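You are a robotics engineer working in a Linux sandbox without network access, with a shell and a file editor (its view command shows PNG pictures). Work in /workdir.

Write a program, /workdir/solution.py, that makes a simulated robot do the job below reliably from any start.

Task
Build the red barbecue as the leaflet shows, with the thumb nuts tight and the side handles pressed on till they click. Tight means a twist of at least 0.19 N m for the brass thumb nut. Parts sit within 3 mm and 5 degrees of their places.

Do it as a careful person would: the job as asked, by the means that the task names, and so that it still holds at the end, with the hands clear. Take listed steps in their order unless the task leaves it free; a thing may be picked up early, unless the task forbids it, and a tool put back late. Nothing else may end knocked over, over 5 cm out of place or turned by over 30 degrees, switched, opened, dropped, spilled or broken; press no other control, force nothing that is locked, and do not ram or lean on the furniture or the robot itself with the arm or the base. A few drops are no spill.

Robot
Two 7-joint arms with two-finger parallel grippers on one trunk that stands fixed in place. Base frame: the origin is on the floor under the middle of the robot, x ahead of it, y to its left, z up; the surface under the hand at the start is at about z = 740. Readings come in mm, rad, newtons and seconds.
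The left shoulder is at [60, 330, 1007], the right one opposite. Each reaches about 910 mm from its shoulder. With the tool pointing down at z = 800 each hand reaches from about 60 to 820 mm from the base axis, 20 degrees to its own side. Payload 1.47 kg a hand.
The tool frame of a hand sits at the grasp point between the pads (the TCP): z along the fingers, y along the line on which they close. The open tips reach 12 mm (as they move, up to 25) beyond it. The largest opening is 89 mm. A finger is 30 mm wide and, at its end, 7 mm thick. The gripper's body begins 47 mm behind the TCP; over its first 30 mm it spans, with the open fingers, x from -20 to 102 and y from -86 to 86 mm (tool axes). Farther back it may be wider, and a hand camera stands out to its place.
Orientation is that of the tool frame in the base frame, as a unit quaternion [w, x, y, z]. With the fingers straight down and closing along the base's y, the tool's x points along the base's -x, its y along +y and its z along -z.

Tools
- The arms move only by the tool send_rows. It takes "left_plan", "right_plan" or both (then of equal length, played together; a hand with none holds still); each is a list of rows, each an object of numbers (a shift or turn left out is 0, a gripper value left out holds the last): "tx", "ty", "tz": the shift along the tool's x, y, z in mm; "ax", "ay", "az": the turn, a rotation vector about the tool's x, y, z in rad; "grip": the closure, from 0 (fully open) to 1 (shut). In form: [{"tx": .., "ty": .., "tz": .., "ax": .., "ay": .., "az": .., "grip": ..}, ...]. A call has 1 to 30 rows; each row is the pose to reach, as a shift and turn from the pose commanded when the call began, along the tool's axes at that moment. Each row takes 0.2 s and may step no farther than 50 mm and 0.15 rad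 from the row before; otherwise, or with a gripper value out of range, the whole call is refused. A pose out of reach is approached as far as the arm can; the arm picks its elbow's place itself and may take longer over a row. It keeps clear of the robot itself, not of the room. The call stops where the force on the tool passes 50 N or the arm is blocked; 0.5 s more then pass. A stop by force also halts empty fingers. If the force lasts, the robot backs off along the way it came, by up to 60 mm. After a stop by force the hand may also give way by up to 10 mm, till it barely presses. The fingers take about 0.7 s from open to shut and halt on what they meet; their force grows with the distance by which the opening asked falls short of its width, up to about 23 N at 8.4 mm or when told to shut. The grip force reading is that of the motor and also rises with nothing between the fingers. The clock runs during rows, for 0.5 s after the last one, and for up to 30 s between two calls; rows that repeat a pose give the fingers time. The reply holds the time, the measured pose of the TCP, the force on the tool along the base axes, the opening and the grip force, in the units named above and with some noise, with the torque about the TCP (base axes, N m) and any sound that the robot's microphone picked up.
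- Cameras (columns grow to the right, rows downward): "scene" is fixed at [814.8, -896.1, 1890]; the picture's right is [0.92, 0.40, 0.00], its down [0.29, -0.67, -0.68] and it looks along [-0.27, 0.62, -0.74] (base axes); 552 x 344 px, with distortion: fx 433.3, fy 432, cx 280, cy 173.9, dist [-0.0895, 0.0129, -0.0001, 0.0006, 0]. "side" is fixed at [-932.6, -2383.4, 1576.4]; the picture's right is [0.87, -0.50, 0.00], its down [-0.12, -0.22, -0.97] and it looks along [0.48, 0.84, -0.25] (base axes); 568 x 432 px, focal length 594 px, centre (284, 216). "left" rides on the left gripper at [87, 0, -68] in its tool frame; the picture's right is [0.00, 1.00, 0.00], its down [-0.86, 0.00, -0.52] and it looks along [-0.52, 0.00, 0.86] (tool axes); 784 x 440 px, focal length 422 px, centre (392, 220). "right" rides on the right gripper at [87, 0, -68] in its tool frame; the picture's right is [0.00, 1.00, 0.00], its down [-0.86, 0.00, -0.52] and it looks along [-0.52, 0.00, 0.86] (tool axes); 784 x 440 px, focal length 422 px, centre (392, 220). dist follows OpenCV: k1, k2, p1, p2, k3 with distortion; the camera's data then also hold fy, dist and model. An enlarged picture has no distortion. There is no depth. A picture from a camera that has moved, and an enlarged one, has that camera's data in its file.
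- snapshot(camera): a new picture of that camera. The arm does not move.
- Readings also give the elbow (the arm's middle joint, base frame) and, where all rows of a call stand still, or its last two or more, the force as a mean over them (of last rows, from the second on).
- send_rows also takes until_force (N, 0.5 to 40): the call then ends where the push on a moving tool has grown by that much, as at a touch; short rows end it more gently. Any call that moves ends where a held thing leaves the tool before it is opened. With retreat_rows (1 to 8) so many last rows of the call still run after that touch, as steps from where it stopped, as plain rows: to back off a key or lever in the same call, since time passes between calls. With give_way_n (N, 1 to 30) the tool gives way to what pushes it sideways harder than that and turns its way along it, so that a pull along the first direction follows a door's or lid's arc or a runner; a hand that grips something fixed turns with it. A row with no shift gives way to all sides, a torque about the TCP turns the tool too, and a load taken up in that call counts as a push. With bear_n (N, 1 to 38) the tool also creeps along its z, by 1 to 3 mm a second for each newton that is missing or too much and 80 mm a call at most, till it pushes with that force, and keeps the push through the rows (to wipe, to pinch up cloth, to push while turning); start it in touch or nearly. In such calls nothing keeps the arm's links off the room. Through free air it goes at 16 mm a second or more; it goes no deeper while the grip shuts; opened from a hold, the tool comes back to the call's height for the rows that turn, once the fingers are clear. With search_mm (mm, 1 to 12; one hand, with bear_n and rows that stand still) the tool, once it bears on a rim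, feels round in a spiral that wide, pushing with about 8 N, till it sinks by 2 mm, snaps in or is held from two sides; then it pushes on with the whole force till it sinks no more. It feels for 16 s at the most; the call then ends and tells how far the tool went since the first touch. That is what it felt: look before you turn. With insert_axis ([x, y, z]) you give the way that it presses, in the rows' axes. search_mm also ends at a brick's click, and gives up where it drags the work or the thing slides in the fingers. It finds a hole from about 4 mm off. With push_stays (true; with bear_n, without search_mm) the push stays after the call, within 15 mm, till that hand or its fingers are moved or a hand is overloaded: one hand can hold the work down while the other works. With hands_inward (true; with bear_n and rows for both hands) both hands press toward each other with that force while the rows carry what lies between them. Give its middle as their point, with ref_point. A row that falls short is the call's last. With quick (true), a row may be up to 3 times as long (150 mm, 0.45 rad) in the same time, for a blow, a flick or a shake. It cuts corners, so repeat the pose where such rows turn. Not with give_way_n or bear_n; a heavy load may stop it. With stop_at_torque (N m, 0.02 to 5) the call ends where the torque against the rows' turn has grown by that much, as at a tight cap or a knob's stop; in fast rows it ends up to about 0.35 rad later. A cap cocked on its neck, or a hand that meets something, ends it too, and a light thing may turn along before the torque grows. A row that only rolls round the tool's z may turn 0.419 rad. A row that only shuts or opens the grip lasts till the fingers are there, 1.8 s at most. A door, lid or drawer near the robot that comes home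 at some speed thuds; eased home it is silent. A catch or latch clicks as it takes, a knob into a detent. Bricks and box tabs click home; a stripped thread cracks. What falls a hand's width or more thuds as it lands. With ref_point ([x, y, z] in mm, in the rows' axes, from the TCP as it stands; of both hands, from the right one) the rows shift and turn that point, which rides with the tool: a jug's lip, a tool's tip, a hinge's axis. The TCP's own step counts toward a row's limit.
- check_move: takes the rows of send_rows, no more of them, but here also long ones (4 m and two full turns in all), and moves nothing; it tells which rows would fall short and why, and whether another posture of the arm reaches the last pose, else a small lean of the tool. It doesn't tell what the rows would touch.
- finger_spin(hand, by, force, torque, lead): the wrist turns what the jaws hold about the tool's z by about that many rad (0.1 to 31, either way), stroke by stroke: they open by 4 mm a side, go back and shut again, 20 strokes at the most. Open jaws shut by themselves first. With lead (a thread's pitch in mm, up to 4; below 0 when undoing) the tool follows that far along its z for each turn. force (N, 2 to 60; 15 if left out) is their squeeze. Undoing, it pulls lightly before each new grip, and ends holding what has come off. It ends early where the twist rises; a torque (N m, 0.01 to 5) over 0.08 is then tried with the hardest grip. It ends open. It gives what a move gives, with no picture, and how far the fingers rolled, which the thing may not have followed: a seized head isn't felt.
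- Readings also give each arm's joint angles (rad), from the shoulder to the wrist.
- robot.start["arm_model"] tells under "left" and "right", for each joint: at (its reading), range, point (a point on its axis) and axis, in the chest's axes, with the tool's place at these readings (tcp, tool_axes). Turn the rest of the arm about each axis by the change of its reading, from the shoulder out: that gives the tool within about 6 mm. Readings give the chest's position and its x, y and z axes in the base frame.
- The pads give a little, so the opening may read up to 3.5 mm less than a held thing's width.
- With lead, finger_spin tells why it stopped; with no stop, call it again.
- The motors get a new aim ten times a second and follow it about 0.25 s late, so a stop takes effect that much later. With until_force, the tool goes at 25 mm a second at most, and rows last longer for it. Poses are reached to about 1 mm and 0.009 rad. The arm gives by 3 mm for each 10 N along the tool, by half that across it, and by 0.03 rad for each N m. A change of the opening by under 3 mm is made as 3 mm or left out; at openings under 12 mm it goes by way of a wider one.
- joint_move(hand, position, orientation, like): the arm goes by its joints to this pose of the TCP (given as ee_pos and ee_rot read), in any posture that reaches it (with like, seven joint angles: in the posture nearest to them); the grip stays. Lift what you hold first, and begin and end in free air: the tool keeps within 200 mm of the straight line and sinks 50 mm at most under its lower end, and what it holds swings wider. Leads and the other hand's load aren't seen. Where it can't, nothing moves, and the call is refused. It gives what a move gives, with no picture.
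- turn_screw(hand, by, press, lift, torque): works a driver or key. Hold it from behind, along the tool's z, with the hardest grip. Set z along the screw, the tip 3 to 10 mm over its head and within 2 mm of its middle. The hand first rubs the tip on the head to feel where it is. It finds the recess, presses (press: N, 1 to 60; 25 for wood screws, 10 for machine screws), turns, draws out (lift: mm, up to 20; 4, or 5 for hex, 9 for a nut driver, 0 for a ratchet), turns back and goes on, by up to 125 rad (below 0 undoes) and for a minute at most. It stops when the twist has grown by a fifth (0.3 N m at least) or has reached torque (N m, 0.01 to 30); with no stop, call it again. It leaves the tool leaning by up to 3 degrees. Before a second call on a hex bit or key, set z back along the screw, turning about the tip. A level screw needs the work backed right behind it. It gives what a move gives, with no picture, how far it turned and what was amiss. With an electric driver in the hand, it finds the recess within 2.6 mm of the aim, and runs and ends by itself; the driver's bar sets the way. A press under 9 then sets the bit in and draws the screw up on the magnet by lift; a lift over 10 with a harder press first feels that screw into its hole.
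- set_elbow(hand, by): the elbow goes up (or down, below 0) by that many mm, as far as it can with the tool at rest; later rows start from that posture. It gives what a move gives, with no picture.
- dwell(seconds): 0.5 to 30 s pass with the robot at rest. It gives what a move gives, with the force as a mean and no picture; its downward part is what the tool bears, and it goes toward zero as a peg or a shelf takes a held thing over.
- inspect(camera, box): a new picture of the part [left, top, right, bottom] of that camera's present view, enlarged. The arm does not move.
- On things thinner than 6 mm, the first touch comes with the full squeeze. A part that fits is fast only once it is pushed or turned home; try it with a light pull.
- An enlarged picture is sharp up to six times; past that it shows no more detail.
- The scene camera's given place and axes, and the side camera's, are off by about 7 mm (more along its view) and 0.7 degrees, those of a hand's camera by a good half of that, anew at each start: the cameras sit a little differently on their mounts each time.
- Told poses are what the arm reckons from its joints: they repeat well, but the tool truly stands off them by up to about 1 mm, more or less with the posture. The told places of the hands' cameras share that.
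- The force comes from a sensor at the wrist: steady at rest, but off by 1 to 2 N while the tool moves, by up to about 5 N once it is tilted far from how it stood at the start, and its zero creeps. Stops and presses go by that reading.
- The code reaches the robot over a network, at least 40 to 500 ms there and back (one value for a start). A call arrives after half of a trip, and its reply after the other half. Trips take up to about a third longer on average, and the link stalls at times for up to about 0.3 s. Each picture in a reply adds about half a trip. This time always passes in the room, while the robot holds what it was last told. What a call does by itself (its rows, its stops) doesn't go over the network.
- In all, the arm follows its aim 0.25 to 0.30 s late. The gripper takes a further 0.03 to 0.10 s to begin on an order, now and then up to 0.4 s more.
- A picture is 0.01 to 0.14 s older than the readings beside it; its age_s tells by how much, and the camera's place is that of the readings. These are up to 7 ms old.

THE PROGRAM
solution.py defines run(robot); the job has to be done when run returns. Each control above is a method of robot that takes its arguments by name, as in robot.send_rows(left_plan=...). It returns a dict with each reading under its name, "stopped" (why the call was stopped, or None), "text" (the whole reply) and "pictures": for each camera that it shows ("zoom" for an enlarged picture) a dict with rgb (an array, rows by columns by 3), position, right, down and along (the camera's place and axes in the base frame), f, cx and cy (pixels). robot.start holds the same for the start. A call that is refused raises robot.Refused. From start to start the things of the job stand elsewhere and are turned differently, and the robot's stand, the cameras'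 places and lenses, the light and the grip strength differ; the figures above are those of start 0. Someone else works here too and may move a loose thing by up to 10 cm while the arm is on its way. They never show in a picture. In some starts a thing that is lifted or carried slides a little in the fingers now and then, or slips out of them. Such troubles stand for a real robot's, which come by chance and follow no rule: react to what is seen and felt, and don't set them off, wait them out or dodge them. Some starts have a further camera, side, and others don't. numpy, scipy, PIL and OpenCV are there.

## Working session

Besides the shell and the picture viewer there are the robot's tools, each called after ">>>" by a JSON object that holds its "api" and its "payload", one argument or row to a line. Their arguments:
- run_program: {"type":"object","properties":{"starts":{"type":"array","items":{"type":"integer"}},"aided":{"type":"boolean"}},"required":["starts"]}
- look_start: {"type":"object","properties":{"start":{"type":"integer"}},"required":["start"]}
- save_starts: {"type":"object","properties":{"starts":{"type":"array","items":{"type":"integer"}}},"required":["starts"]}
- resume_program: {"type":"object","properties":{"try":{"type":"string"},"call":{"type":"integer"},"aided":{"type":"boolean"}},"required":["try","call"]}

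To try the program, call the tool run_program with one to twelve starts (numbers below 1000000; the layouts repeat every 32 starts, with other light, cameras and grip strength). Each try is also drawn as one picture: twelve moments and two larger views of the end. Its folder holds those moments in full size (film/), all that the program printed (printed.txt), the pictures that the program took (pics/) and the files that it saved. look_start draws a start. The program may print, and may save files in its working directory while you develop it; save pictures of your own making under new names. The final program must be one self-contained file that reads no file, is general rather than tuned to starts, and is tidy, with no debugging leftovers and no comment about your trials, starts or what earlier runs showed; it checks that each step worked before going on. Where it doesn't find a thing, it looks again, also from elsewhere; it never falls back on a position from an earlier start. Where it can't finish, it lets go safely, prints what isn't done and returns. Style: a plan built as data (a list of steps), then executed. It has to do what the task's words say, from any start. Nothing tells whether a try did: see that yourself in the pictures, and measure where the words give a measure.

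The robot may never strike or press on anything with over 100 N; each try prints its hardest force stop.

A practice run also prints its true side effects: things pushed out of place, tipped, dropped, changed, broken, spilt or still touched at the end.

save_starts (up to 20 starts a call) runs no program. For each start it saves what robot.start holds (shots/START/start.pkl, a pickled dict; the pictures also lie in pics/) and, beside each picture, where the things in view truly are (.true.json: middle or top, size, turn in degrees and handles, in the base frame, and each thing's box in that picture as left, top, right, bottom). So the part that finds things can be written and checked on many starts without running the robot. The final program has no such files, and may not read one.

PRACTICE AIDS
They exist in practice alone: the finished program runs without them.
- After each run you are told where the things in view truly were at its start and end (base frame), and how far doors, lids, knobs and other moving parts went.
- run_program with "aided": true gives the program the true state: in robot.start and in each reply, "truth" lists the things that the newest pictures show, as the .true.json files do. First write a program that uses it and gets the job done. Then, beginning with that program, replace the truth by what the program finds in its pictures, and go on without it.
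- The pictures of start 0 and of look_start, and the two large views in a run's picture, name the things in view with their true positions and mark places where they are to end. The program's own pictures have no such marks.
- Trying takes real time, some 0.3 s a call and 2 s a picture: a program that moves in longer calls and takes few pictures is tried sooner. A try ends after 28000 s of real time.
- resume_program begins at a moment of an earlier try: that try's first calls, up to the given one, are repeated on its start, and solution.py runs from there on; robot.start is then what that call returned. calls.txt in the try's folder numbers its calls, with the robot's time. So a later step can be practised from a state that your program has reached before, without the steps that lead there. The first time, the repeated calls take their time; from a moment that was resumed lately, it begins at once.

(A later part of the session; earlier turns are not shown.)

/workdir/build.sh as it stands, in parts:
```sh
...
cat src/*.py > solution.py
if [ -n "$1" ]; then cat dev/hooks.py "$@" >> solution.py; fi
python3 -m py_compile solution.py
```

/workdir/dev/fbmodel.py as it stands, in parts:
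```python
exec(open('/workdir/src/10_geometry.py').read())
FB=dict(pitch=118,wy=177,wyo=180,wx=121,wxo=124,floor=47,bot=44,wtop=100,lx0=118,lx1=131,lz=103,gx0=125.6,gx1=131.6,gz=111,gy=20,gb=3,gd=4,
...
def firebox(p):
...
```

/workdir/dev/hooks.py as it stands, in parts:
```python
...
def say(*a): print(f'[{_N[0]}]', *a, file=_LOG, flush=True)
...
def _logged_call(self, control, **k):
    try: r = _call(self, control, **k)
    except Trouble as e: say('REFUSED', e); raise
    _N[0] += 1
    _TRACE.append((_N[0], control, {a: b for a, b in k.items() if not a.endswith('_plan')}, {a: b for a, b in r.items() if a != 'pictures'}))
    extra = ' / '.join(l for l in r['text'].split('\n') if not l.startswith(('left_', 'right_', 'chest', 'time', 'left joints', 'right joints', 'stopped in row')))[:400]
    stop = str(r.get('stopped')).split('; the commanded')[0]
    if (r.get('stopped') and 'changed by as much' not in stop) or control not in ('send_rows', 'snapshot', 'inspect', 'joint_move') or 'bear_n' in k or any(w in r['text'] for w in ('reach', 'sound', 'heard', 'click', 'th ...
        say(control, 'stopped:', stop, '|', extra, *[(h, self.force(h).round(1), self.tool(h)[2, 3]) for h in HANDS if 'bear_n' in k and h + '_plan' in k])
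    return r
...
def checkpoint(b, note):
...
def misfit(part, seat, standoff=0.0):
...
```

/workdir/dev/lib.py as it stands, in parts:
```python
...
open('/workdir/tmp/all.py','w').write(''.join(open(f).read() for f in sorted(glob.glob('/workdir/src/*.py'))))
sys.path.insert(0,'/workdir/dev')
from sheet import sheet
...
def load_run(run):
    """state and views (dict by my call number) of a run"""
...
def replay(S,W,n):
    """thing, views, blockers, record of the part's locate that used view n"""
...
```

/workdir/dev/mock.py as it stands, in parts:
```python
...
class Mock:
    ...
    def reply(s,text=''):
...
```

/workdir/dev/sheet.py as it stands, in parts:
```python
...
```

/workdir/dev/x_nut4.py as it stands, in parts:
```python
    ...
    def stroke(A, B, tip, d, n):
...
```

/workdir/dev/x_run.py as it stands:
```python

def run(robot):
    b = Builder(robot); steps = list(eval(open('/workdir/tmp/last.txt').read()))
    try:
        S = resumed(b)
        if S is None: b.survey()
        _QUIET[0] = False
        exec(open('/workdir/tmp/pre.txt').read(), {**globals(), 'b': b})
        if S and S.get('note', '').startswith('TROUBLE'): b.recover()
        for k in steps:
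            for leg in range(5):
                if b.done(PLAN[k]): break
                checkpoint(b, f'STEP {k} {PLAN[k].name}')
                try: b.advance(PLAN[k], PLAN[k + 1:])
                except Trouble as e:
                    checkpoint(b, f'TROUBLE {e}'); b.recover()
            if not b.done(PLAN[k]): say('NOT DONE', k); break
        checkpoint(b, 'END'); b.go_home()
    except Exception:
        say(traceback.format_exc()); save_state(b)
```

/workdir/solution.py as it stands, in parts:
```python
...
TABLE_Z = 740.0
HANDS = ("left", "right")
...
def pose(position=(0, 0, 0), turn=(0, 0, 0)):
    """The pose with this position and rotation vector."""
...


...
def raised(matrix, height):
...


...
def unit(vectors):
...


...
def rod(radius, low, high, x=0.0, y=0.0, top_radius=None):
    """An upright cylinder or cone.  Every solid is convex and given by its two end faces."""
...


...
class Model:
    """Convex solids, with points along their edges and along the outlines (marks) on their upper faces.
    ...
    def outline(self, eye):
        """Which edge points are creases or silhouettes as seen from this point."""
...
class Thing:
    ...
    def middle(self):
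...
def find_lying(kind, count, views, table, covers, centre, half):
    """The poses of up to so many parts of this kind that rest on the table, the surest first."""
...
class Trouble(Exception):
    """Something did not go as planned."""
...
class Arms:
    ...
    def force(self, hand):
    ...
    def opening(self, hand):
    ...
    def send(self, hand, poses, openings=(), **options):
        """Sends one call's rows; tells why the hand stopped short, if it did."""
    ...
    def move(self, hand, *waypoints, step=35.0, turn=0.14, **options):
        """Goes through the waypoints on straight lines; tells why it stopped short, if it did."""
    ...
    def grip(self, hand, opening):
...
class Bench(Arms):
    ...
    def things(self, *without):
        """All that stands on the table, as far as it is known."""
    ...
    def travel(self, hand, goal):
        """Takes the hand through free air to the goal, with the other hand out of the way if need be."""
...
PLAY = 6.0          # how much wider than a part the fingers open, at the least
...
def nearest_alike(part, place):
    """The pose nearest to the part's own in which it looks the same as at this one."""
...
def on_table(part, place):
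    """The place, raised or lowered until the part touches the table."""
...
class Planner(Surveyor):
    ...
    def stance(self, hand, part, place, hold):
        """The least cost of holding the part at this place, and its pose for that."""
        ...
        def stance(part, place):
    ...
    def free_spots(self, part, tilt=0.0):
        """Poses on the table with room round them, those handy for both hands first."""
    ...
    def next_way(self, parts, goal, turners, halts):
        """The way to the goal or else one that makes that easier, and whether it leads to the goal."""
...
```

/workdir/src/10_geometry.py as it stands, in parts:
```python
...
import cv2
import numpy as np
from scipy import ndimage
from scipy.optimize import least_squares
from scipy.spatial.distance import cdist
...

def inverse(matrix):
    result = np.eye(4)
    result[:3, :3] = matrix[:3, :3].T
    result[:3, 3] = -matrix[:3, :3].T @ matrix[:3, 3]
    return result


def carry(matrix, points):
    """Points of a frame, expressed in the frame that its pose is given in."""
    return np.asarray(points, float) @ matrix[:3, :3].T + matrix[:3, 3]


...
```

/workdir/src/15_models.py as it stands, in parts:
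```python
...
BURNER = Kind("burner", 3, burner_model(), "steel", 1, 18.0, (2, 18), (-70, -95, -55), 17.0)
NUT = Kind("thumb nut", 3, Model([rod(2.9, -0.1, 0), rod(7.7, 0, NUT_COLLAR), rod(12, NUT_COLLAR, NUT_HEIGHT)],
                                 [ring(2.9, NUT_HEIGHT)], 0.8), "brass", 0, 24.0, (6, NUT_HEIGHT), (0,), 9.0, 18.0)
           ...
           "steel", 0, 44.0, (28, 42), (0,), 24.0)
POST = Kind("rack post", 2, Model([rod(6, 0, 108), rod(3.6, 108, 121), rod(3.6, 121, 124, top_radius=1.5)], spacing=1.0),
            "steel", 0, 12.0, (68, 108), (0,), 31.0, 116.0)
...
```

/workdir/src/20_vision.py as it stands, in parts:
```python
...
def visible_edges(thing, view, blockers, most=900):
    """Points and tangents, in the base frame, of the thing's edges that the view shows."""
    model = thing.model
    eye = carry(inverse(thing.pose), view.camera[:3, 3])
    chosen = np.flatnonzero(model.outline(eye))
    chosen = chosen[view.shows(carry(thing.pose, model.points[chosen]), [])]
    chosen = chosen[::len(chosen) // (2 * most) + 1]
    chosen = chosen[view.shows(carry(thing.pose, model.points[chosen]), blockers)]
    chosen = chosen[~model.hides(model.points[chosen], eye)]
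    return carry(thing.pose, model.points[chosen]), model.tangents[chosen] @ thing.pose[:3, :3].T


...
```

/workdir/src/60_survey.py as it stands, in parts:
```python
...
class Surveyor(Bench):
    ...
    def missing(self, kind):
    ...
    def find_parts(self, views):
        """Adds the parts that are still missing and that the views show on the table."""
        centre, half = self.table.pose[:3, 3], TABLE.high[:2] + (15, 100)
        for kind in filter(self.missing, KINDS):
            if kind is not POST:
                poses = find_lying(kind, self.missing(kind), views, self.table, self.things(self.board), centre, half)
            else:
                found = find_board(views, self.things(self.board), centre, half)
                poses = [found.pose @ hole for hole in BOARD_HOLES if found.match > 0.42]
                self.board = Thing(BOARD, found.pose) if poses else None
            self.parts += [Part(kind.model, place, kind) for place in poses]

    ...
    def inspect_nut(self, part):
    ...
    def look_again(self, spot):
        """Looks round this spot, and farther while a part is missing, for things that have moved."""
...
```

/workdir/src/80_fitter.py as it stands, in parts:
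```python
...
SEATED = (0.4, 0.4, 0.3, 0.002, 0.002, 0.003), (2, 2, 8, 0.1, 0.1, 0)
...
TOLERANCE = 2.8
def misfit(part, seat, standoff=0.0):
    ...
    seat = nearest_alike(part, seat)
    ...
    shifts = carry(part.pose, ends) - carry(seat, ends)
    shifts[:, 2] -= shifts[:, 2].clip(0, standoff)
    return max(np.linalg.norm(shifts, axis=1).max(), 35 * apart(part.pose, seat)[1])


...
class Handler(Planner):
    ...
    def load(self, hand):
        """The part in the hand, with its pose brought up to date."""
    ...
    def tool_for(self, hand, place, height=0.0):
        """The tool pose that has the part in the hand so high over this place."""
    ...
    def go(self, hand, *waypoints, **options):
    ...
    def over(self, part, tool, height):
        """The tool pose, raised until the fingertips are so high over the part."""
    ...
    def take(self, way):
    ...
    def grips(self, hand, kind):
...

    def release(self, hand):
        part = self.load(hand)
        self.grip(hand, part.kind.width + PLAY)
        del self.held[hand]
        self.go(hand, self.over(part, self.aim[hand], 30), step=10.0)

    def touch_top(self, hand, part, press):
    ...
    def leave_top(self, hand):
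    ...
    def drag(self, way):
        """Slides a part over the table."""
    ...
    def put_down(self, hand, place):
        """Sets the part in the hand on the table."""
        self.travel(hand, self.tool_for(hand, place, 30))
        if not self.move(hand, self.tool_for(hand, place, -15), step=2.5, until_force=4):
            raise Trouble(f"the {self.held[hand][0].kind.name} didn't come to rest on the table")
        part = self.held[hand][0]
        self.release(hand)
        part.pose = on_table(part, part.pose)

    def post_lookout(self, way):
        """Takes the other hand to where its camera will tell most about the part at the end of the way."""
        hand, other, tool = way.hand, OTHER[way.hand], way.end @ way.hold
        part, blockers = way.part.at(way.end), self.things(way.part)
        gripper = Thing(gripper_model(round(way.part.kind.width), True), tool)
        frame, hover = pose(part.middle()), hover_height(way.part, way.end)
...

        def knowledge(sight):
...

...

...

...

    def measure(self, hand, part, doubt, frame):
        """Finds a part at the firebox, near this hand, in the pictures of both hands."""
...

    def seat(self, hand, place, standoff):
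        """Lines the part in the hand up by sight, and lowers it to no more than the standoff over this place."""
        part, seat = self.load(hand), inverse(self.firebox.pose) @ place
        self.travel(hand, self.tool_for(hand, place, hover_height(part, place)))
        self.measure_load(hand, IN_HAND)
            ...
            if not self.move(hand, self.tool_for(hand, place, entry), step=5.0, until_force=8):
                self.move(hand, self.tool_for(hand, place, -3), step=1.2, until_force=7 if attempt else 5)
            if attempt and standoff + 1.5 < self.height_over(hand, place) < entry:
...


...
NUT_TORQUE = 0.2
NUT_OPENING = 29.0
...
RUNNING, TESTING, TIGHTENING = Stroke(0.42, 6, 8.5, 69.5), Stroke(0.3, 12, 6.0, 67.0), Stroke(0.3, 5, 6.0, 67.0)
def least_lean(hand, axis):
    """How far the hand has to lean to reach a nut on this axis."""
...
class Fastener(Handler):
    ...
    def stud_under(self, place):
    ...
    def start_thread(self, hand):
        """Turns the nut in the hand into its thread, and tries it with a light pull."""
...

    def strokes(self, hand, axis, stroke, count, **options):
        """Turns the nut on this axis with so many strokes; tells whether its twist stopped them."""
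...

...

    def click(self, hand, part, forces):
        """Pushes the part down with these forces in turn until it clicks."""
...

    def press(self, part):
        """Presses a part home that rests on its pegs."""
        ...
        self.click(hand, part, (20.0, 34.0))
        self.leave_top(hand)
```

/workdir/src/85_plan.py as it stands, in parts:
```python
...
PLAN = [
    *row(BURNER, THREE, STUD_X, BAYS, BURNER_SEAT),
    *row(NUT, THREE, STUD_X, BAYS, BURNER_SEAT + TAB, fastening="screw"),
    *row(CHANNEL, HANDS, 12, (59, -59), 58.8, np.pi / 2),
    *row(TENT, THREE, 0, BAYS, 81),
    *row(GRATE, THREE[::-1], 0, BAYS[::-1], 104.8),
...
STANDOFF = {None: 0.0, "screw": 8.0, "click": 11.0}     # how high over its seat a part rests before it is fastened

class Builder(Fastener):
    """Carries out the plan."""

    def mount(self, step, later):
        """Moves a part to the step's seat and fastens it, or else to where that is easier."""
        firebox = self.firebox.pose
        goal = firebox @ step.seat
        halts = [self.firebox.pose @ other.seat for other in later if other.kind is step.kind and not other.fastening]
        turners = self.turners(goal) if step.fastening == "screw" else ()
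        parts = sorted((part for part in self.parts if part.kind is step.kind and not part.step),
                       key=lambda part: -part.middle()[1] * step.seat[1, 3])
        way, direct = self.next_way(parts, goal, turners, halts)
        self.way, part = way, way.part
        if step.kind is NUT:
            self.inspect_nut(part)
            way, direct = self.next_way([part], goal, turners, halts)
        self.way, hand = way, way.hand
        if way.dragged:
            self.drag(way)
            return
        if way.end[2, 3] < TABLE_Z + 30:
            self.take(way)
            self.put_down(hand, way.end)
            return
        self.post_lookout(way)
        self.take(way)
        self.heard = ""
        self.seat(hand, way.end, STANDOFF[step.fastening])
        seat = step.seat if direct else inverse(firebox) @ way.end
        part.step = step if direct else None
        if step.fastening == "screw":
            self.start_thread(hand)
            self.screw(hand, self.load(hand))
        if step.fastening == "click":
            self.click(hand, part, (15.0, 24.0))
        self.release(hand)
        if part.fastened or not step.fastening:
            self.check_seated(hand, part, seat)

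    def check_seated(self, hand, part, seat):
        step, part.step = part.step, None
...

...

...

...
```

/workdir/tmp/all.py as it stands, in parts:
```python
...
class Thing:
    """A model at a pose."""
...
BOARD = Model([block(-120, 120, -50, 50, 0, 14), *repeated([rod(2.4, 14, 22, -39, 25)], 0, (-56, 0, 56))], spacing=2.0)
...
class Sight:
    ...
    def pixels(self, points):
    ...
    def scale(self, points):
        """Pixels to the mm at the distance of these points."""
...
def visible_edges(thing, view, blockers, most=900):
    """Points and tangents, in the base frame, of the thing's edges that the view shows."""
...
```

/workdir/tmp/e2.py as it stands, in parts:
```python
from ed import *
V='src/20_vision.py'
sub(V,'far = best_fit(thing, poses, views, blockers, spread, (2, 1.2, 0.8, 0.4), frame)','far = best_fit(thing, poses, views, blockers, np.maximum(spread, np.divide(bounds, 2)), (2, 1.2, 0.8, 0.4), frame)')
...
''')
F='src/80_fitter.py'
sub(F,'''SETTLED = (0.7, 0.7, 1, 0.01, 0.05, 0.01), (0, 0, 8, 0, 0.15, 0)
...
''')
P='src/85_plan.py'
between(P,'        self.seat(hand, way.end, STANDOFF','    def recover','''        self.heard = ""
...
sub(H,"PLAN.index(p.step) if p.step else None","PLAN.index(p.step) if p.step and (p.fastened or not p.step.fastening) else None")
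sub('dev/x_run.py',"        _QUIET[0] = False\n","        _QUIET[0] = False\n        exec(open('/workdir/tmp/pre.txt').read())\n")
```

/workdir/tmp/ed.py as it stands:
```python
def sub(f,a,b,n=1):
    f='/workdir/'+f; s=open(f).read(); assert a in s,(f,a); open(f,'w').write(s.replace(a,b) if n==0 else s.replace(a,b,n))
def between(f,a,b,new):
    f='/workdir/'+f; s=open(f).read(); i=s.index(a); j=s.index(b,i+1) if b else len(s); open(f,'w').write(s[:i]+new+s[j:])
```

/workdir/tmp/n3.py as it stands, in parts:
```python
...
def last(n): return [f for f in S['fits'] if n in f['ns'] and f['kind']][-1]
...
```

View /workdir/tmp/a.png

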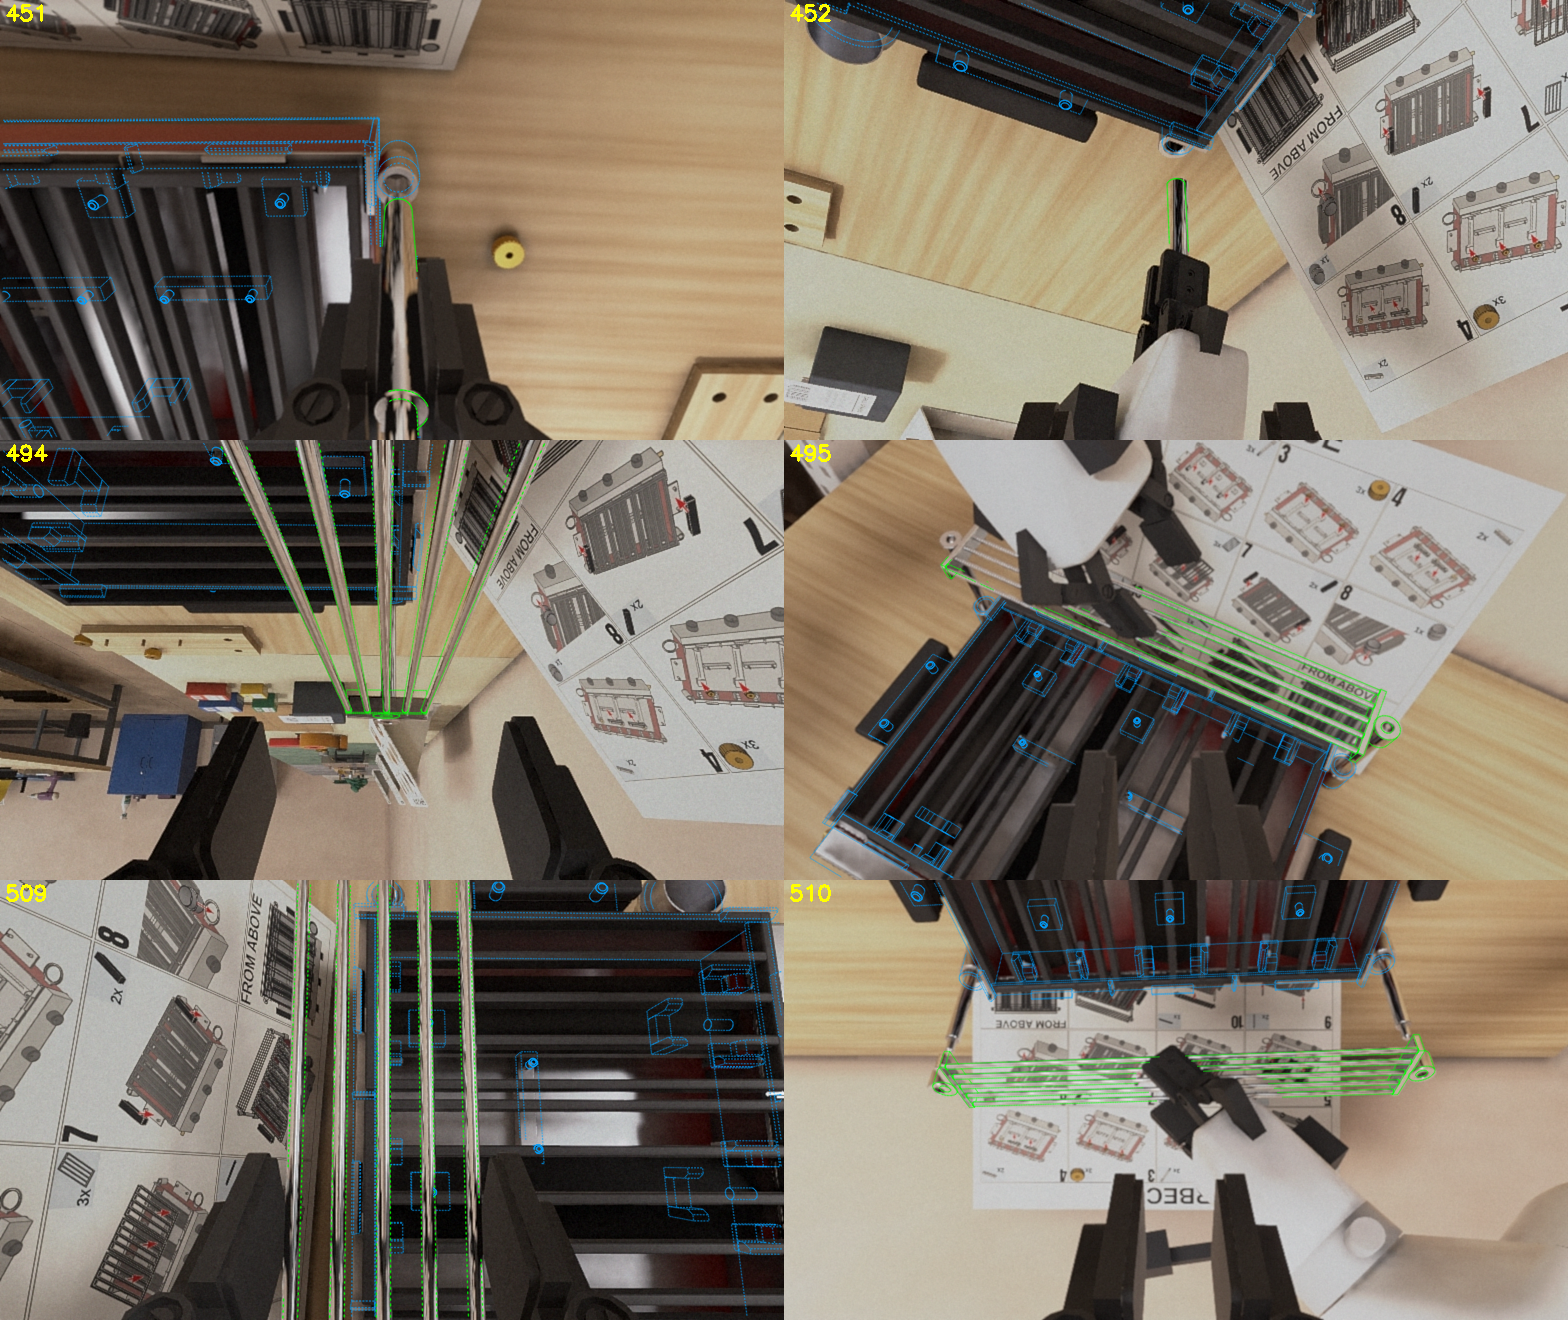

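```bash
cd /workdir; cat > tmp/e3.py <<'E'
from ed import *
between('src/10_geometry.py','def inverse(matrix):','def carry','')
sub('src/10_geometry.py','import numpy as np\n','import numpy as np\nfrom numpy.linalg import inv as inverse\n')
E
cd tmp; python3 e3.py; cd ..; cat > tmp/zoom.py <<'E'
import sys; sys.path.insert(0,'/workdir/dev')
from lib import *
def crop(v,things,bl,centre,half_mm,size=390,over=True):
    c=v.pixels(np.array(centre)); h=half_mm*v.scale(np.array(centre)[None]); s=size/(2*h)
    M=np.array([[s,0,size/2-s*c[0]],[0,s,size/2-s*c[1]]]); im=cv2.warpAffine(v.rgb,M,(size,size),flags=cv2.INTER_CUBIC)
    if over:
      for t in things:
        P,T=visible_edges(t,v,[b for b in bl if b is not t],5000)
        for u in v.pixels(P)*s+M[:,2]: cv2.circle(im,tuple((u*16).astype(int)),10,(0,255,0),-1,cv2.LINE_AA,4)
    cv2.putText(im,str(v.n),(5,20),0,.6,(255,255,0),2); return im
def save(ims,cols=4):
    while len(ims)%cols: ims.append(ims[0]*0)
    cv2.imwrite('/workdir/tmp/a.png',np.vstack([np.hstack(ims[i:i+cols]) for i in range(0,len(ims),cols)])[:,:,::-1])
E
python3 - <<'E'
import sys; sys.path.insert(0,'/workdir/tmp')
from zoom import *
S,W=load_run('031'); ims=[]
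for n,which in ((426,(0,0,1,1)),(451,(0,0,1,1)),(436,(0,1,1,1))):
    t,views,bl,f=replay(S,W,n); t.pose=f['pose']
    for i,z in zip(which,(112,5,5,112) if n!=436 else (112,112,60,30)): ims.append(crop(views[i],[t],bl,carry(t.pose,(0,0,z)),22))
save(ims)
E
```

```text
(no output)
```

View /workdir/tmp/a.png

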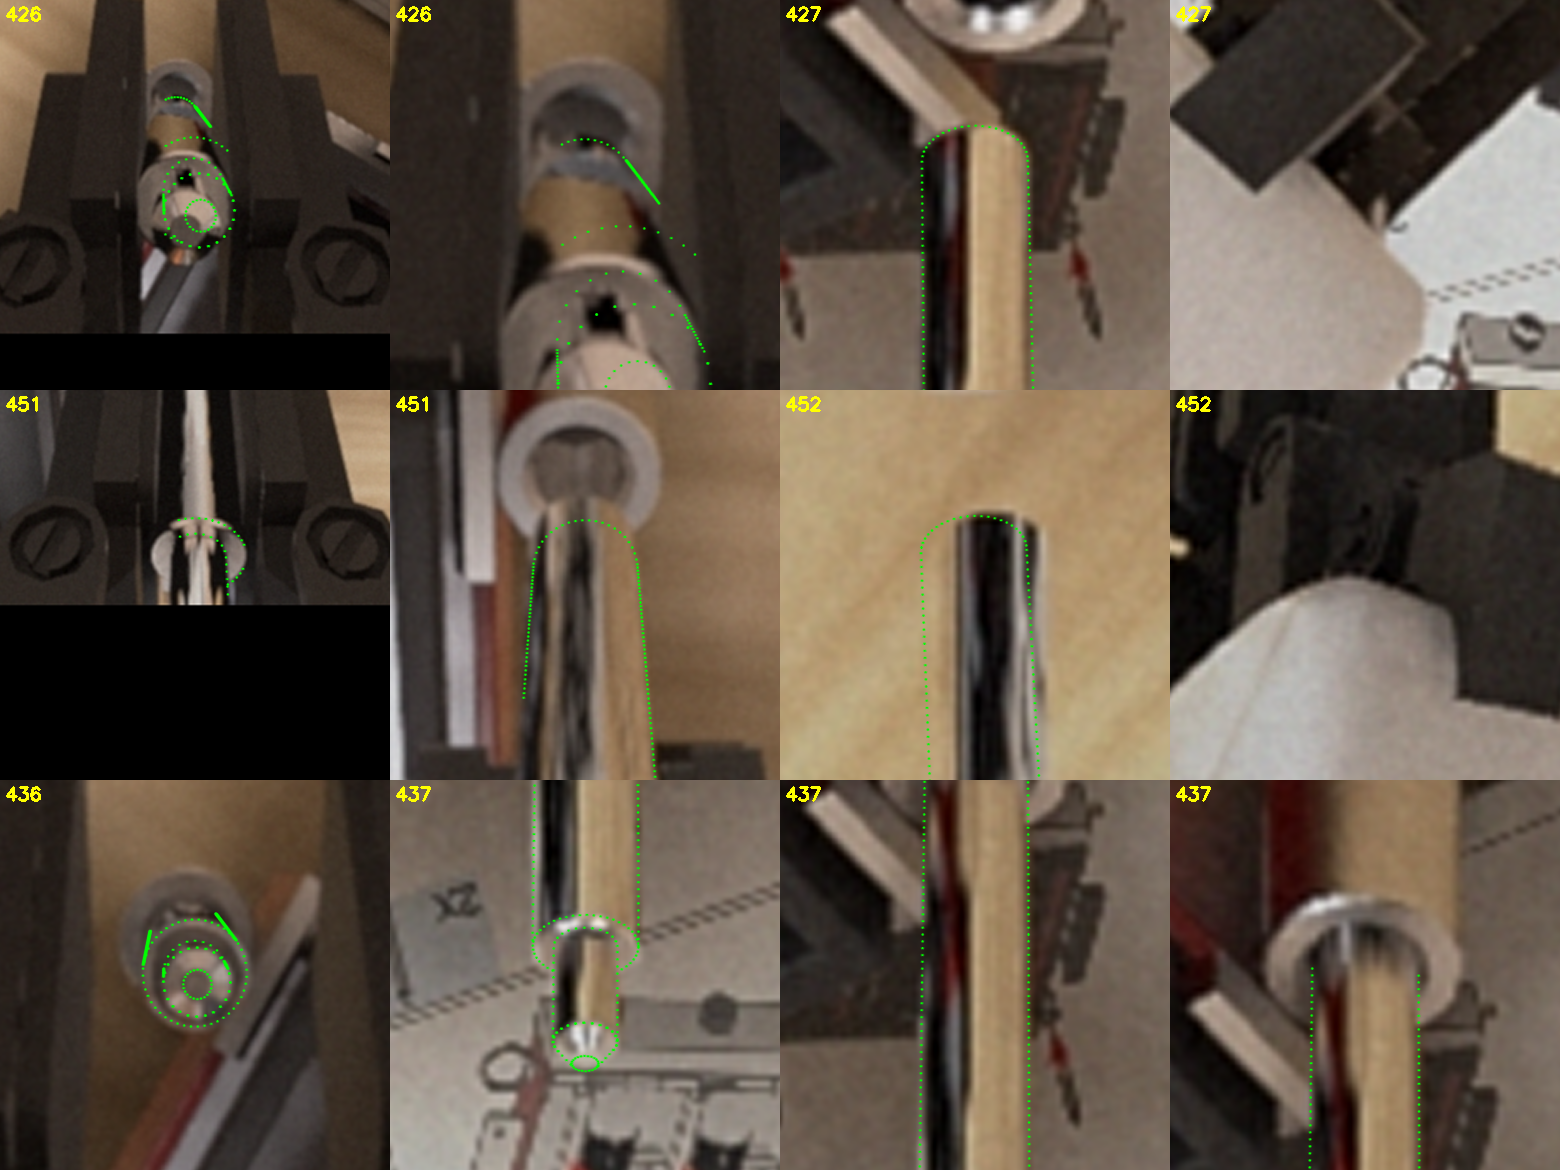

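```bash
cd /workdir; python3 - <<'E'
import sys; sys.path.insert(0,'/workdir/tmp')
from zoom import *
S,W=load_run('031'); ims=[]
for n in (417,442):
    t,views,bl,f=replay(S,W,n); bl.append(Thing(BOARD,S['board']))
    for T in (f['start'],f['pose']):
        t.pose=T
        for z,h in ((112,16),(40,50)): ims.append(crop(views[0],[t],bl,carry(t.pose,(0,0,z)),h))
save(ims)
E
```

```text
(no output)
```

View /workdir/tmp/a.png

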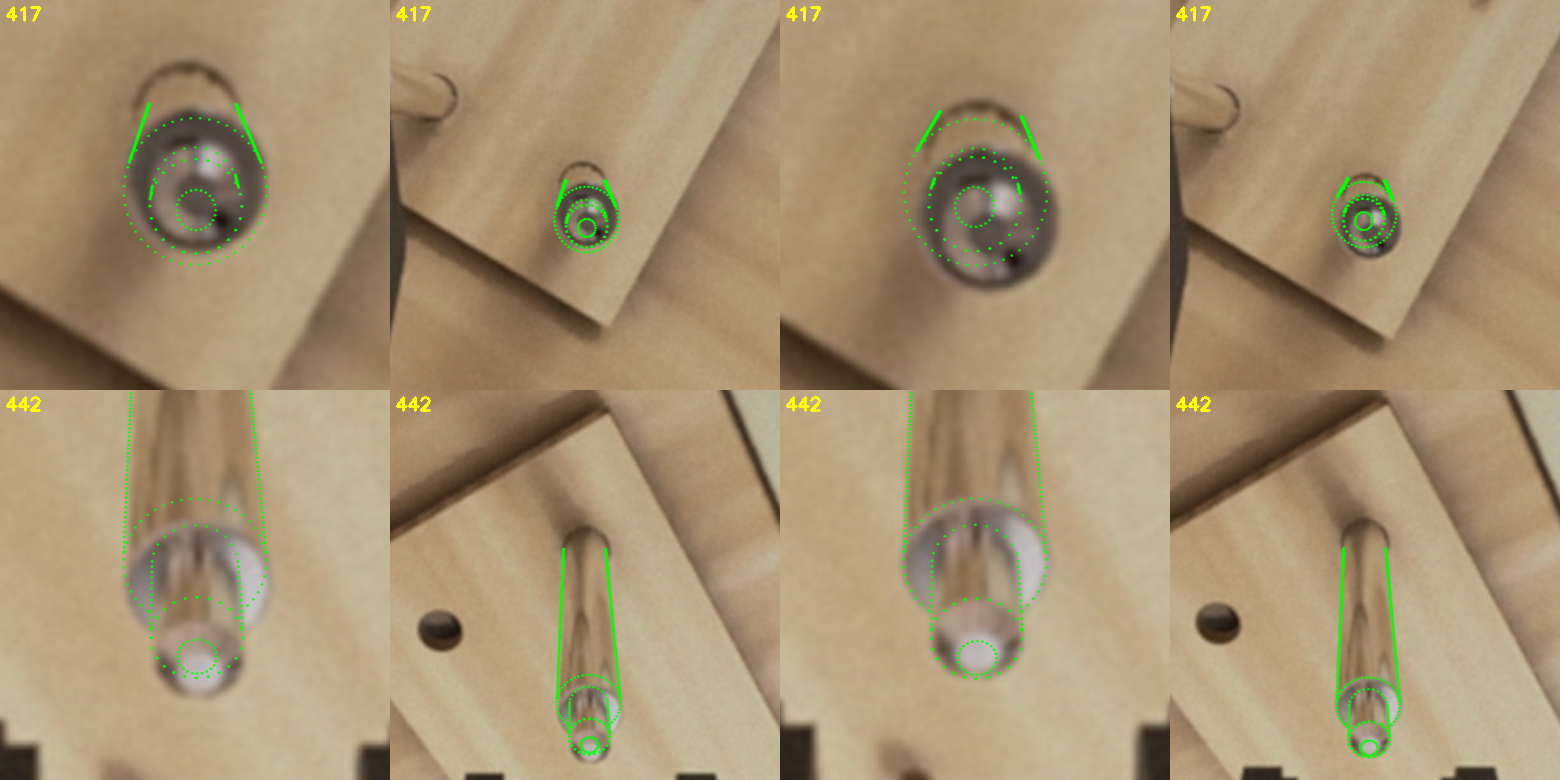

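```bash
cd /workdir; cat > tmp/e4.py <<'E'
from ed import *
sub('src/20_vision.py','''    chosen = np.flatnonzero(model.outline(eye))
''','''    foreshortening = np.linalg.norm(np.cross(model.tangents, unit(eye - model.points)), axis=1)
    chosen = np.flatnonzero(model.outline(eye) & (np.arange(len(model.points)) * 0.618 % 1 < 1.1 * foreshortening))
''')
sub('src/15_models.py','''Model([rod(6, 0, 108), rod(3.6, 108, 121), rod(3.6, 121, 124, top_radius=1.5)], spacing=1.0),''',
'''Model([rod(4.5, 0, 1.5, top_radius=6), rod(6, 1.5, 108), rod(3.6, 108, 121.5),
                                   rod(3.6, 121.5, 124, top_radius=1.6)], spacing=1.0),''')
F='src/80_fitter.py'
sub(F,'''    shifts[:, 2] -= shifts[:, 2].clip(0, standoff)
''','''    shifts[:, 2] = (shifts[:, 2] - shifts[:, 2].clip(0, standoff)) * min(1, 12 / part.kind.lead)
''')
sub(F,'''    def release(self, hand):
        part = self.load(hand)
        self.grip(hand, part.kind.width + PLAY)
        del self.held[hand]
        self.go(hand, self.over(part, self.aim[hand], 30), step=10.0)
''','''    def let_go(self, hand):
        part = self.load(hand)
        self.grip(hand, part.kind.width + PLAY)
        del self.held[hand]

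    def rise_from(self, hand, part):
        self.go(hand, self.over(part, self.aim[hand], 30), step=10.0)
''')
between(F,'        self.travel(hand, self.tool_for(hand, place, 30))','    def post_lookout','''        part = self.held[hand][0]
        self.travel(hand, self.tool_for(hand, place, 30))
        if not self.move(hand, self.tool_for(hand, place, -40), step=2.5, until_force=4):
            raise Trouble(f"the {part.kind.name} didn't come to rest on the table")
        self.let_go(hand)
        self.rise_from(hand, part)
        part.pose = on_table(part, part.pose)

''')
sub(F,'self.move(hand, self.tool_for(hand, place, -3), step=1.2, until_force=7 if attempt else 5)','self.move(hand, self.tool_for(hand, place, -8), step=1.2, until_force=7)')
between(F,'    def strokes(self','    def click(','''    def stroke_poses(self, hand, axis, stroke):
        return stroke.poses(axis, 0.0 if self.aim[hand][:3, 0] @ axis[:3, 0] > 0 else np.pi, least_lean(hand, axis))

    def strokes(self, hand, axis, stroke, count, **options):
        """Turns the nut on this axis with so many strokes; tells whether its twist stopped them."""
        forth = self.stroke_poses(hand, axis, stroke)
        if not np.allclose(self.aim[hand], forth[0]):
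            self.go(hand, forth[0], step=4.0)
        stop = self.send(hand, (forth + forth[::-1]) * count, np.repeat([0, NUT_OPENING] * count, len(forth)), **options)
        if stop:
            self.grip(hand, NUT_OPENING)
        if stop and "torque" not in stop:
            raise Trouble(f"turning the nut was stopped: {stop}")
        return bool(stop)

    def screw(self, hand, part):
        """Runs the nut between the open fingers down its stud and tightens it."""
        axis = self.stud_under(part.pose)
        running = TIGHTENING if least_lean(hand, axis) else RUNNING
        for _ in range(int(13 / running.angle)):
            if (self.strokes(hand, axis, running, 2, stop_at_torque=NUT_TORQUE)
                    and self.strokes(hand, axis, TESTING, 1, stop_at_torque=NUT_TORQUE)):
                self.strokes(hand, axis, TIGHTENING, 2)
                self.go(hand, self.stroke_poses(hand, axis, TESTING)[TESTING.rows // 2])
                part.fastened = True
                return
        raise Trouble("the nut doesn't come tight")

    def reach_round(self, part):
        """Puts the open fingers of a hand round a nut on its stud; tells which hand."""
        axis, hand = self.stud_under(part.pose), self.turners(part.pose)[0]
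        tool = TESTING.poses(axis, 0.0, least_lean(hand, axis))[TESTING.rows // 2]
        self.travel(hand, self.over(part, tool, 30))
        self.grip(hand, NUT_OPENING)
        self.go(hand, tool, step=4.0, until_force=6)
        return hand

''')
sub(F,'''        self.leave_top(hand)
''','''        self.leave_top(hand)
        return hand
''')
P='src/85_plan.py'
sub(P,'47.3','47')
between(P,'class Builder',None,'''class Builder(Fastener):
    """Carries out the plan."""

    def choose_way(self, step, later):
        """The next way for a part of the step, and whether that leads to the step's seat."""
        goal = self.firebox.pose @ step.seat
        halts = [self.firebox.pose @ other.seat for other in later if other.kind is step.kind and not other.fastening]
        turners = self.turners(goal) if step.fastening == "screw" else ()
        parts = sorted((part for part in self.parts if part.kind is step.kind and not part.step),
                       key=lambda part: -part.middle()[1] * step.seat[1, 3])
        if not parts:
            raise Trouble(f"no {step.kind.name} is to be seen")
        self.way, direct = self.next_way(parts, goal, turners, halts)
        if step.kind is NUT:
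            self.inspect_nut(self.way.part)
            self.way, direct = self.next_way([self.way.part], goal, turners, halts)
        return self.way, direct

    def mount(self, step, later):
        """Moves a part to the step's seat and fastens it, or else to where that is easier."""
        way, direct = self.choose_way(step, later)
        hand, part, seat = way.hand, way.part, inverse(self.firebox.pose) @ way.end
        if way.dragged:
            self.drag(way)
            return
        if seat[2, 3] < 30:
            self.take(way)
            self.put_down(hand, way.end)
            return
        self.post_lookout(way)
        self.take(way)
        self.heard = ""
        self.seat(hand, seat, STANDOFF[step.fastening])
        if step.fastening == "screw":
            self.start_thread(hand)
        if step.fastening == "click":
            self.click(hand, part, (16.0, 26.0))
        self.let_go(hand)
        part.step = step if direct else None
        if step.fastening == "screw":
            self.screw(hand, part)
        self.rise_from(hand, part)
        if part.fastened or not step.fastening:
            self.check_seated(hand, part, seat)

    def fasten(self, step, part):
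        """Fastens a part that was left loose in its seat."""
        if step.fastening == "click":
            hand = self.press(part)
        else:
            part.step = None
            self.inspect_nut(part)
            if misfit(part, self.firebox.pose @ step.seat, STANDOFF["screw"]) > TOLERANCE:
                return
            part.step, hand = step, self.reach_round(part)
            self.screw(hand, part)
            self.rise_from(hand, part)
        self.check_seated(hand, part, step.seat)

    def check_seated(self, hand, part, seat):
        """Leaves the part with its step only if the pictures show it in its seat."""
        step, part.step = part.step, None
        part.pose = nearest_alike(part, self.firebox.pose @ seat)
        self.measure(hand, part, SEATED, part.pose @ pose((part.model.low + part.model.high) / 2))
        if misfit(part, self.firebox.pose @ seat) < TOLERANCE:
            part.step = step

    def done(self, step):
        return any(part.step is step and (part.fastened or not step.fastening) for part in self.parts)

    def advance(self, step, later):
        self.lookout = None
        part = next((part for part in self.parts if part.step is step), None)
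        if part:
            self.fasten(step, part)
        else:
            self.mount(step, later)

    def free_hands(self):
        """Puts down what the hands hold, and lifts them clear."""
        for hand, (part, _) in list(self.held.items()):
            self.load(hand)
            if self.grips(hand, part.kind):
                self.move(hand, raised(self.aim[hand], part.kind.lead + 5), step=4.0, until_force=18)
                places = (self.stance(hand, part, spot, self.way.hold)[1] for spot in self.free_spots(part))
                self.put_down(hand, next((place for place in places if place is not None), self.way.start))
            else:
                del self.held[hand]
                self.parts.remove(part)
        for hand in HANDS:
            if self.aim[hand][2, 3] < TABLE_Z + 150:
                self.grip(hand, self.opening(hand) + PLAY)
                self.move(hand, raised(self.aim[hand], 60), step=5.0, until_force=18)

    def recover(self):
        self.free_hands()
        self.look_again((self.way.part if self.way else self.firebox).middle())
''')
sub(F,'''    def seat(self, hand, place, standoff):
        """Lines the part in the hand up by sight, and lowers it to no more than the standoff over this place."""
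        part, seat = self.load(hand), inverse(self.firebox.pose) @ place
''','''    def seat(self, hand, seat, standoff):
        """Lines the part in the hand up by sight, and lowers it to no more than the standoff over a seat in the firebox."""
        part, place = self.load(hand), self.firebox.pose @ seat
''')
sub('src/60_survey.py','''            if kind is not POST:
                poses = find_lying(kind, self.missing(kind), views, self.table, self.things(self.board), centre, half)
''','''            if kind is not POST:
                beds = [part for part in self.parts if kind is NUT and part.kind is not NUT and not part.step]
                poses = find_lying(kind, self.missing(kind), views, self.table, self.things(self.board, *beds), centre, half)
''')
sub('dev/x_run.py','''                    checkpoint(b, f'TROUBLE {e}'); b.recover()''','''                    checkpoint(b, f'TROUBLE {e}')
                    try: b.recover()
                    except Trouble as e: say('TROUBLE IN RECOVERY', e)''')
sub('dev/x_run.py','''        if S and S.get('note', '').startswith('TROUBLE'): b.recover()
''','''        if S and S.get('note', '').startswith('TROUBLE'): b.recover()
        b.way = None if S is None else b.way
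''')
sub('dev/x_run.py',"say('NOT DONE', k); break","say('NOT DONE', k)\n            if len(b.held) or (not b.done(PLAN[k]) and PLAN[k].kind is BURNER): break")
sub('dev/hooks.py',"say(control, 'stopped:', stop, '|', extra,","say(control, 'stopped:', stop, '|', extra, *[('T', r[h + '_ft_torque'], self.force(h), self.opening(h)) for h in HANDS if 'stop_at_torque' in k and h + '_plan' in k],")
E
cd tmp; python3 e4.py; cd ..; echo "range(20)" > tmp/last.txt; echo "" > tmp/pre.txt; ./build.sh dev/x_run.py; python3 -m pyflakes solution.py
```

```text
python3.13: No module named pyflakes
```

>>> {"api": "run_program", "payload": {
  "starts": [130,131,133,135],
  "aided": true
}}

```text
start 130: the program ran to its end; ended at 1849 s after 847 calls; force stops 0; side effects: none; picture: runs/032_start130/film.png
truly, at the start (base frame, mm): red firebox middle [502.0, 134.0, 796.0], turned -93.0 degrees; short burner tube middle [510.0, -145.0, 749.0], turned 87.0 degrees; short heat tent middle [537.0, -311.0, 750.0], turned 3.0 degrees; narrow iron grate middle [359.0, 466.0, 746.0], turned -89.0 degrees; short burner tube middle [377.0, -216.0, 749.0], turned -79.0 degrees; short heat tent middle [671.0, -309.0, 750.0], turned -180.0 degrees; narrow iron grate middle [343.0, 632.0, 746.0], turned -91.0 degrees; short burner tube middle [340.0, -286.0, 749.0], turned -89.0 degrees; short heat tent middle [870.0, -280.0, 750.0], turned 11.0 degrees; narrow iron grate middle [590.0, 560.0, 746.0], turned -4.0 degrees; flame channel middle [277.0, 359.0, 747.0], turned -5.0 degrees; rack post middle [450.0, -346.0, 806.0], turned -91.0 degrees; flame channel middle [229.0, -140.0, 747.0], turned 123.0 degrees; rack post middle [449.0, -396.0, 806.0],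 turned -91.0 degrees; warming rack middle [274.0, 129.0, 748.0], turned -92.0 degrees; grease cup middle [692.0, -154.0, 761.0], turned -93.0 degrees
truly, at the end (base frame, mm): red firebox middle [502.0, 134.0, 796.0], turned -93.0 degrees; short burner tube middle [507.0, 25.0, 804.0], turned -93.0 degrees; short heat tent middle [517.0, 142.0, 830.0], turned 87.0 degrees; narrow iron grate middle [359.0, 466.0, 746.0], turned -89.0 degrees; short burner tube middle [517.0, 260.0, 804.0], turned -93.0 degrees; short heat tent middle [523.0, 261.0, 830.0], turned 87.0 degrees; narrow iron grate middle [343.0, 632.0, 746.0], turned -91.0 degrees; short burner tube middle [512.0, 143.0, 804.0], turned -93.0 degrees; short heat tent middle [869.0, -281.0, 750.0], turned 11.0 degrees; narrow iron grate middle [590.0, 560.0, 746.0], turned -4.0 degrees; flame channel middle [527.0, 83.0, 805.0], turned 87.0 degrees; rack post middle [637.0, 330.0, 876.0], turned -17.0 degrees; flame channel middle [532.0, 201.0, 805.0], turned 88.0 degrees; rack post middle [620.0, -54.0, 876.0], turned -60.0 degrees; warming rack middle [629.0, 137.0, 932.0], turned -93.0 degrees; grease cup middle [406.0, -64.0, 807.0], turned -5.0 degrees

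start 131: the program ran to its end; ended at 1702 s after 719 calls; force stops 0; side effects: none; picture: runs/032_start131/film.png
truly, at the start (base frame, mm): red firebox middle [551.0, 83.0, 796.0], turned -88.0 degrees; short burner tube middle [409.0, -212.0, 749.0], turned -92.0 degrees; short heat tent middle [579.0, -361.0, 750.0], turned 1.0 degrees; narrow iron grate middle [396.0, 410.0, 746.0], turned -94.0 degrees; short burner tube middle [397.0, -268.0, 749.0], turned -87.0 degrees; short heat tent middle [655.0, -329.0, 750.0], turned 178.0 degrees; narrow iron grate middle [397.0, 583.0, 746.0], turned -93.0 degrees; short burner tube middle [426.0, -325.0, 749.0], turned -86.0 degrees; short heat tent middle [826.0, -396.0, 750.0], turned -84.0 degrees; narrow iron grate middle [599.0, 516.0, 746.0], turned 1.0 degrees; flame channel middle [300.0, 315.0, 747.0], turned 7.0 degrees; rack post middle [500.0, -398.0, 806.0], turned -88.0 degrees; flame channel middle [313.0, -167.0, 747.0], turned -1.0 degrees; rack post middle [502.0, -448.0, 806.0], turned -88.0 degrees; warming rack middle [289.0, 76.0, 748.0], turned -89.0 degrees; grease cup middle [764.0, -188.0, 761.0], turned 50.0 degrees
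truly, at the end (base frame, mm): red firebox middle [551.0, 83.0, 796.0], turned -88.0 degrees; short burner tube middle [557.0, 210.0, 804.0], turned -88.0 degrees; short heat tent middle [570.0, -25.0, 830.0], turned 92.0 degrees; narrow iron grate middle [569.0, -26.0, 851.0], turned -88.0 degrees; short burner tube middle [565.0, -27.0, 804.0], turned -88.0 degrees; short heat tent middle [561.0, 211.0, 830.0], turned -88.0 degrees; narrow iron grate middle [560.0, 210.0, 851.0], turned -88.0 degrees; short burner tube middle [561.0, 91.0, 804.0], turned -88.0 degrees; short heat tent middle [566.0, 93.0, 830.0], turned -88.0 degrees; narrow iron grate middle [565.0, 93.0, 851.0], turned -88.0 degrees; flame channel middle [575.0, 151.0, 805.0], turned 92.0 degrees; rack post middle [670.0, 288.0, 876.0], turned 108.0 degrees; flame channel middle [579.0, 34.0, 805.0], turned 92.0 degrees; rack post middle [684.0, -96.0, 876.0], turned -73.0 degrees; warming rack middle [677.0, 96.0, 932.0], turned 92.0 degrees; grease cup middle [472.0, -123.0, 807.0], turned -83.0 degrees

start 133: the program ran to its end; ended at 1913 s after 725 calls; force stops 0; side effects: none; picture: runs/032_start133/film.png
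truly, at the start (base frame, mm): red firebox middle [516.0, 12.0, 796.0], turned -93.0 degrees; short burner tube middle [343.0, -263.0, 749.0], turned -89.0 degrees; short heat tent middle [526.0, -437.0, 750.0], turned -173.0 degrees; narrow iron grate middle [370.0, 350.0, 746.0], turned -94.0 degrees; short burner tube middle [358.0, -321.0, 749.0], turned -88.0 degrees; short heat tent middle [616.0, -397.0, 750.0], turned -1.0 degrees; narrow iron grate middle [352.0, 534.0, 746.0], turned -97.0 degrees; short burner tube middle [364.0, -399.0, 749.0], turned -89.0 degrees; short heat tent middle [795.0, -383.0, 750.0], turned 58.0 degrees; narrow iron grate middle [579.0, 419.0, 746.0], turned 0.0 degrees; flame channel middle [281.0, 261.0, 747.0], turned -3.0 degrees; rack post middle [439.0, -457.0, 806.0], turned -90.0 degrees; flame channel middle [277.0, -215.0, 747.0], turned 1.0 degrees; rack post middle [439.0, -507.0, 806.0], turned -90.0 degrees; warming rack middle [293.0, 26.0, 748.0], turned -84.0 degrees; grease cup middle [724.0, -224.0, 761.0], turned -178.0 degrees
truly, at the end (base frame, mm): red firebox middle [516.0, 12.0, 796.0], turned -93.0 degrees; short burner tube middle [533.0, 139.0, 804.0], turned -92.0 degrees; short heat tent middle [532.0, 20.0, 830.0], turned -93.0 degrees; narrow iron grate middle [527.0, -98.0, 851.0], turned -93.0 degrees; short burner tube middle [527.0, 21.0, 804.0], turned -93.0 degrees; short heat tent middle [527.0, -98.0, 830.0], turned 88.0 degrees; narrow iron grate middle [532.0, 20.0, 851.0], turned -92.0 degrees; short burner tube middle [521.0, -97.0, 804.0], turned -93.0 degrees; short heat tent middle [538.0, 139.0, 830.0], turned 87.0 degrees; narrow iron grate middle [537.0, 138.0, 851.0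], turned -93.0 degrees; rack post middle [653.0, 207.0, 876.0], turned 103.0 degrees; flame channel middle [541.0, -39.0, 805.0], turned -93.0 degrees; rack post middle [635.0, -176.0, 876.0], turned -47.0 degrees; warming rack middle [644.0, 15.0, 931.0], turned 87.0 degrees; grease cup middle [421.0, -186.0, 807.0], turned -30.0 degrees; brass thumb nut middle [619.0, 135.0, 805.0], turned 13.0 degrees

start 135: the program ran to its end; ended at 2145 s after 1035 calls; force stops 0; side effects: none; picture: runs/032_start135/film.png
truly, at the start (base frame, mm): red firebox middle [553.0, 84.0, 796.0], turned -89.0 degrees; short burner tube middle [361.0, -229.0, 749.0], turned -91.0 degrees; short heat tent middle [527.0, -365.0, 750.0], turned 0.0 degrees; narrow iron grate middle [378.0, 399.0, 746.0], turned -95.0 degrees; short burner tube middle [346.0, -281.0, 749.0], turned -90.0 degrees; short heat tent middle [631.0, -497.0, 750.0], turned 0.0 degrees; narrow iron grate middle [353.0, 579.0, 746.0], turned -86.0 degrees; short burner tube middle [328.0, -331.0, 749.0], turned -89.0 degrees; short heat tent middle [808.0, -302.0, 750.0], turned 173.0 degrees; narrow iron grate middle [586.0, 492.0, 746.0], turned 0.0 degrees; flame channel middle [221.0, 336.0, 747.0], turned 87.0 degrees; rack post middle [433.0, -408.0, 806.0], turned -90.0 degrees; flame channel middle [311.0, -163.0, 747.0], turned 5.0 degrees; rack post middle [433.0, -458.0, 806.0], turned -90.0 degrees; warming rack middle [300.0, 76.0, 748.0], turned -86.0 degrees; grease cup middle [677.0, -270.0, 761.0], turned 145.0 degrees
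truly, at the end (base frame, mm): red firebox middle [553.0, 83.0, 796.0], turned -89.0 degrees; short burner tube middle [562.0, 210.0, 804.0], turned -90.0 degrees; short heat tent middle [567.0, 211.0, 830.0], turned 91.0 degrees; narrow iron grate middle [570.0, -26.0, 851.0], turned -90.0 degrees; short burner tube middle [564.0, 92.0, 804.0], turned -90.0 degrees; short heat tent middle [569.0, 93.0, 830.0], turned 91.0 degrees; narrow iron grate middle [568.0, 93.0, 851.0], turned -90.0 degrees; short burner tube middle [564.0, -26.0, 804.0], turned -90.0 degrees; short heat tent middle [808.0, -302.0, 750.0], turned 173.0 degrees; narrow iron grate middle [567.0, 211.0, 851.0], turned -90.0 degrees; rack post middle [433.0, -408.0, 806.0], turned -90.0 degrees; flame channel middle [580.0, 152.0, 805.0], turned -90.0 degrees; rack post middle [682.0, -98.0, 876.0], turned -45.0 degrees; warming rack middle [662.0, 81.0, 861.0], turned 83.0 degrees; grease cup middle [468.0, -120.0, 807.0], turned -135.0 degrees; brass thumb nut middle [650.0, 93.0, 805.0], turned -132.0 degrees
```

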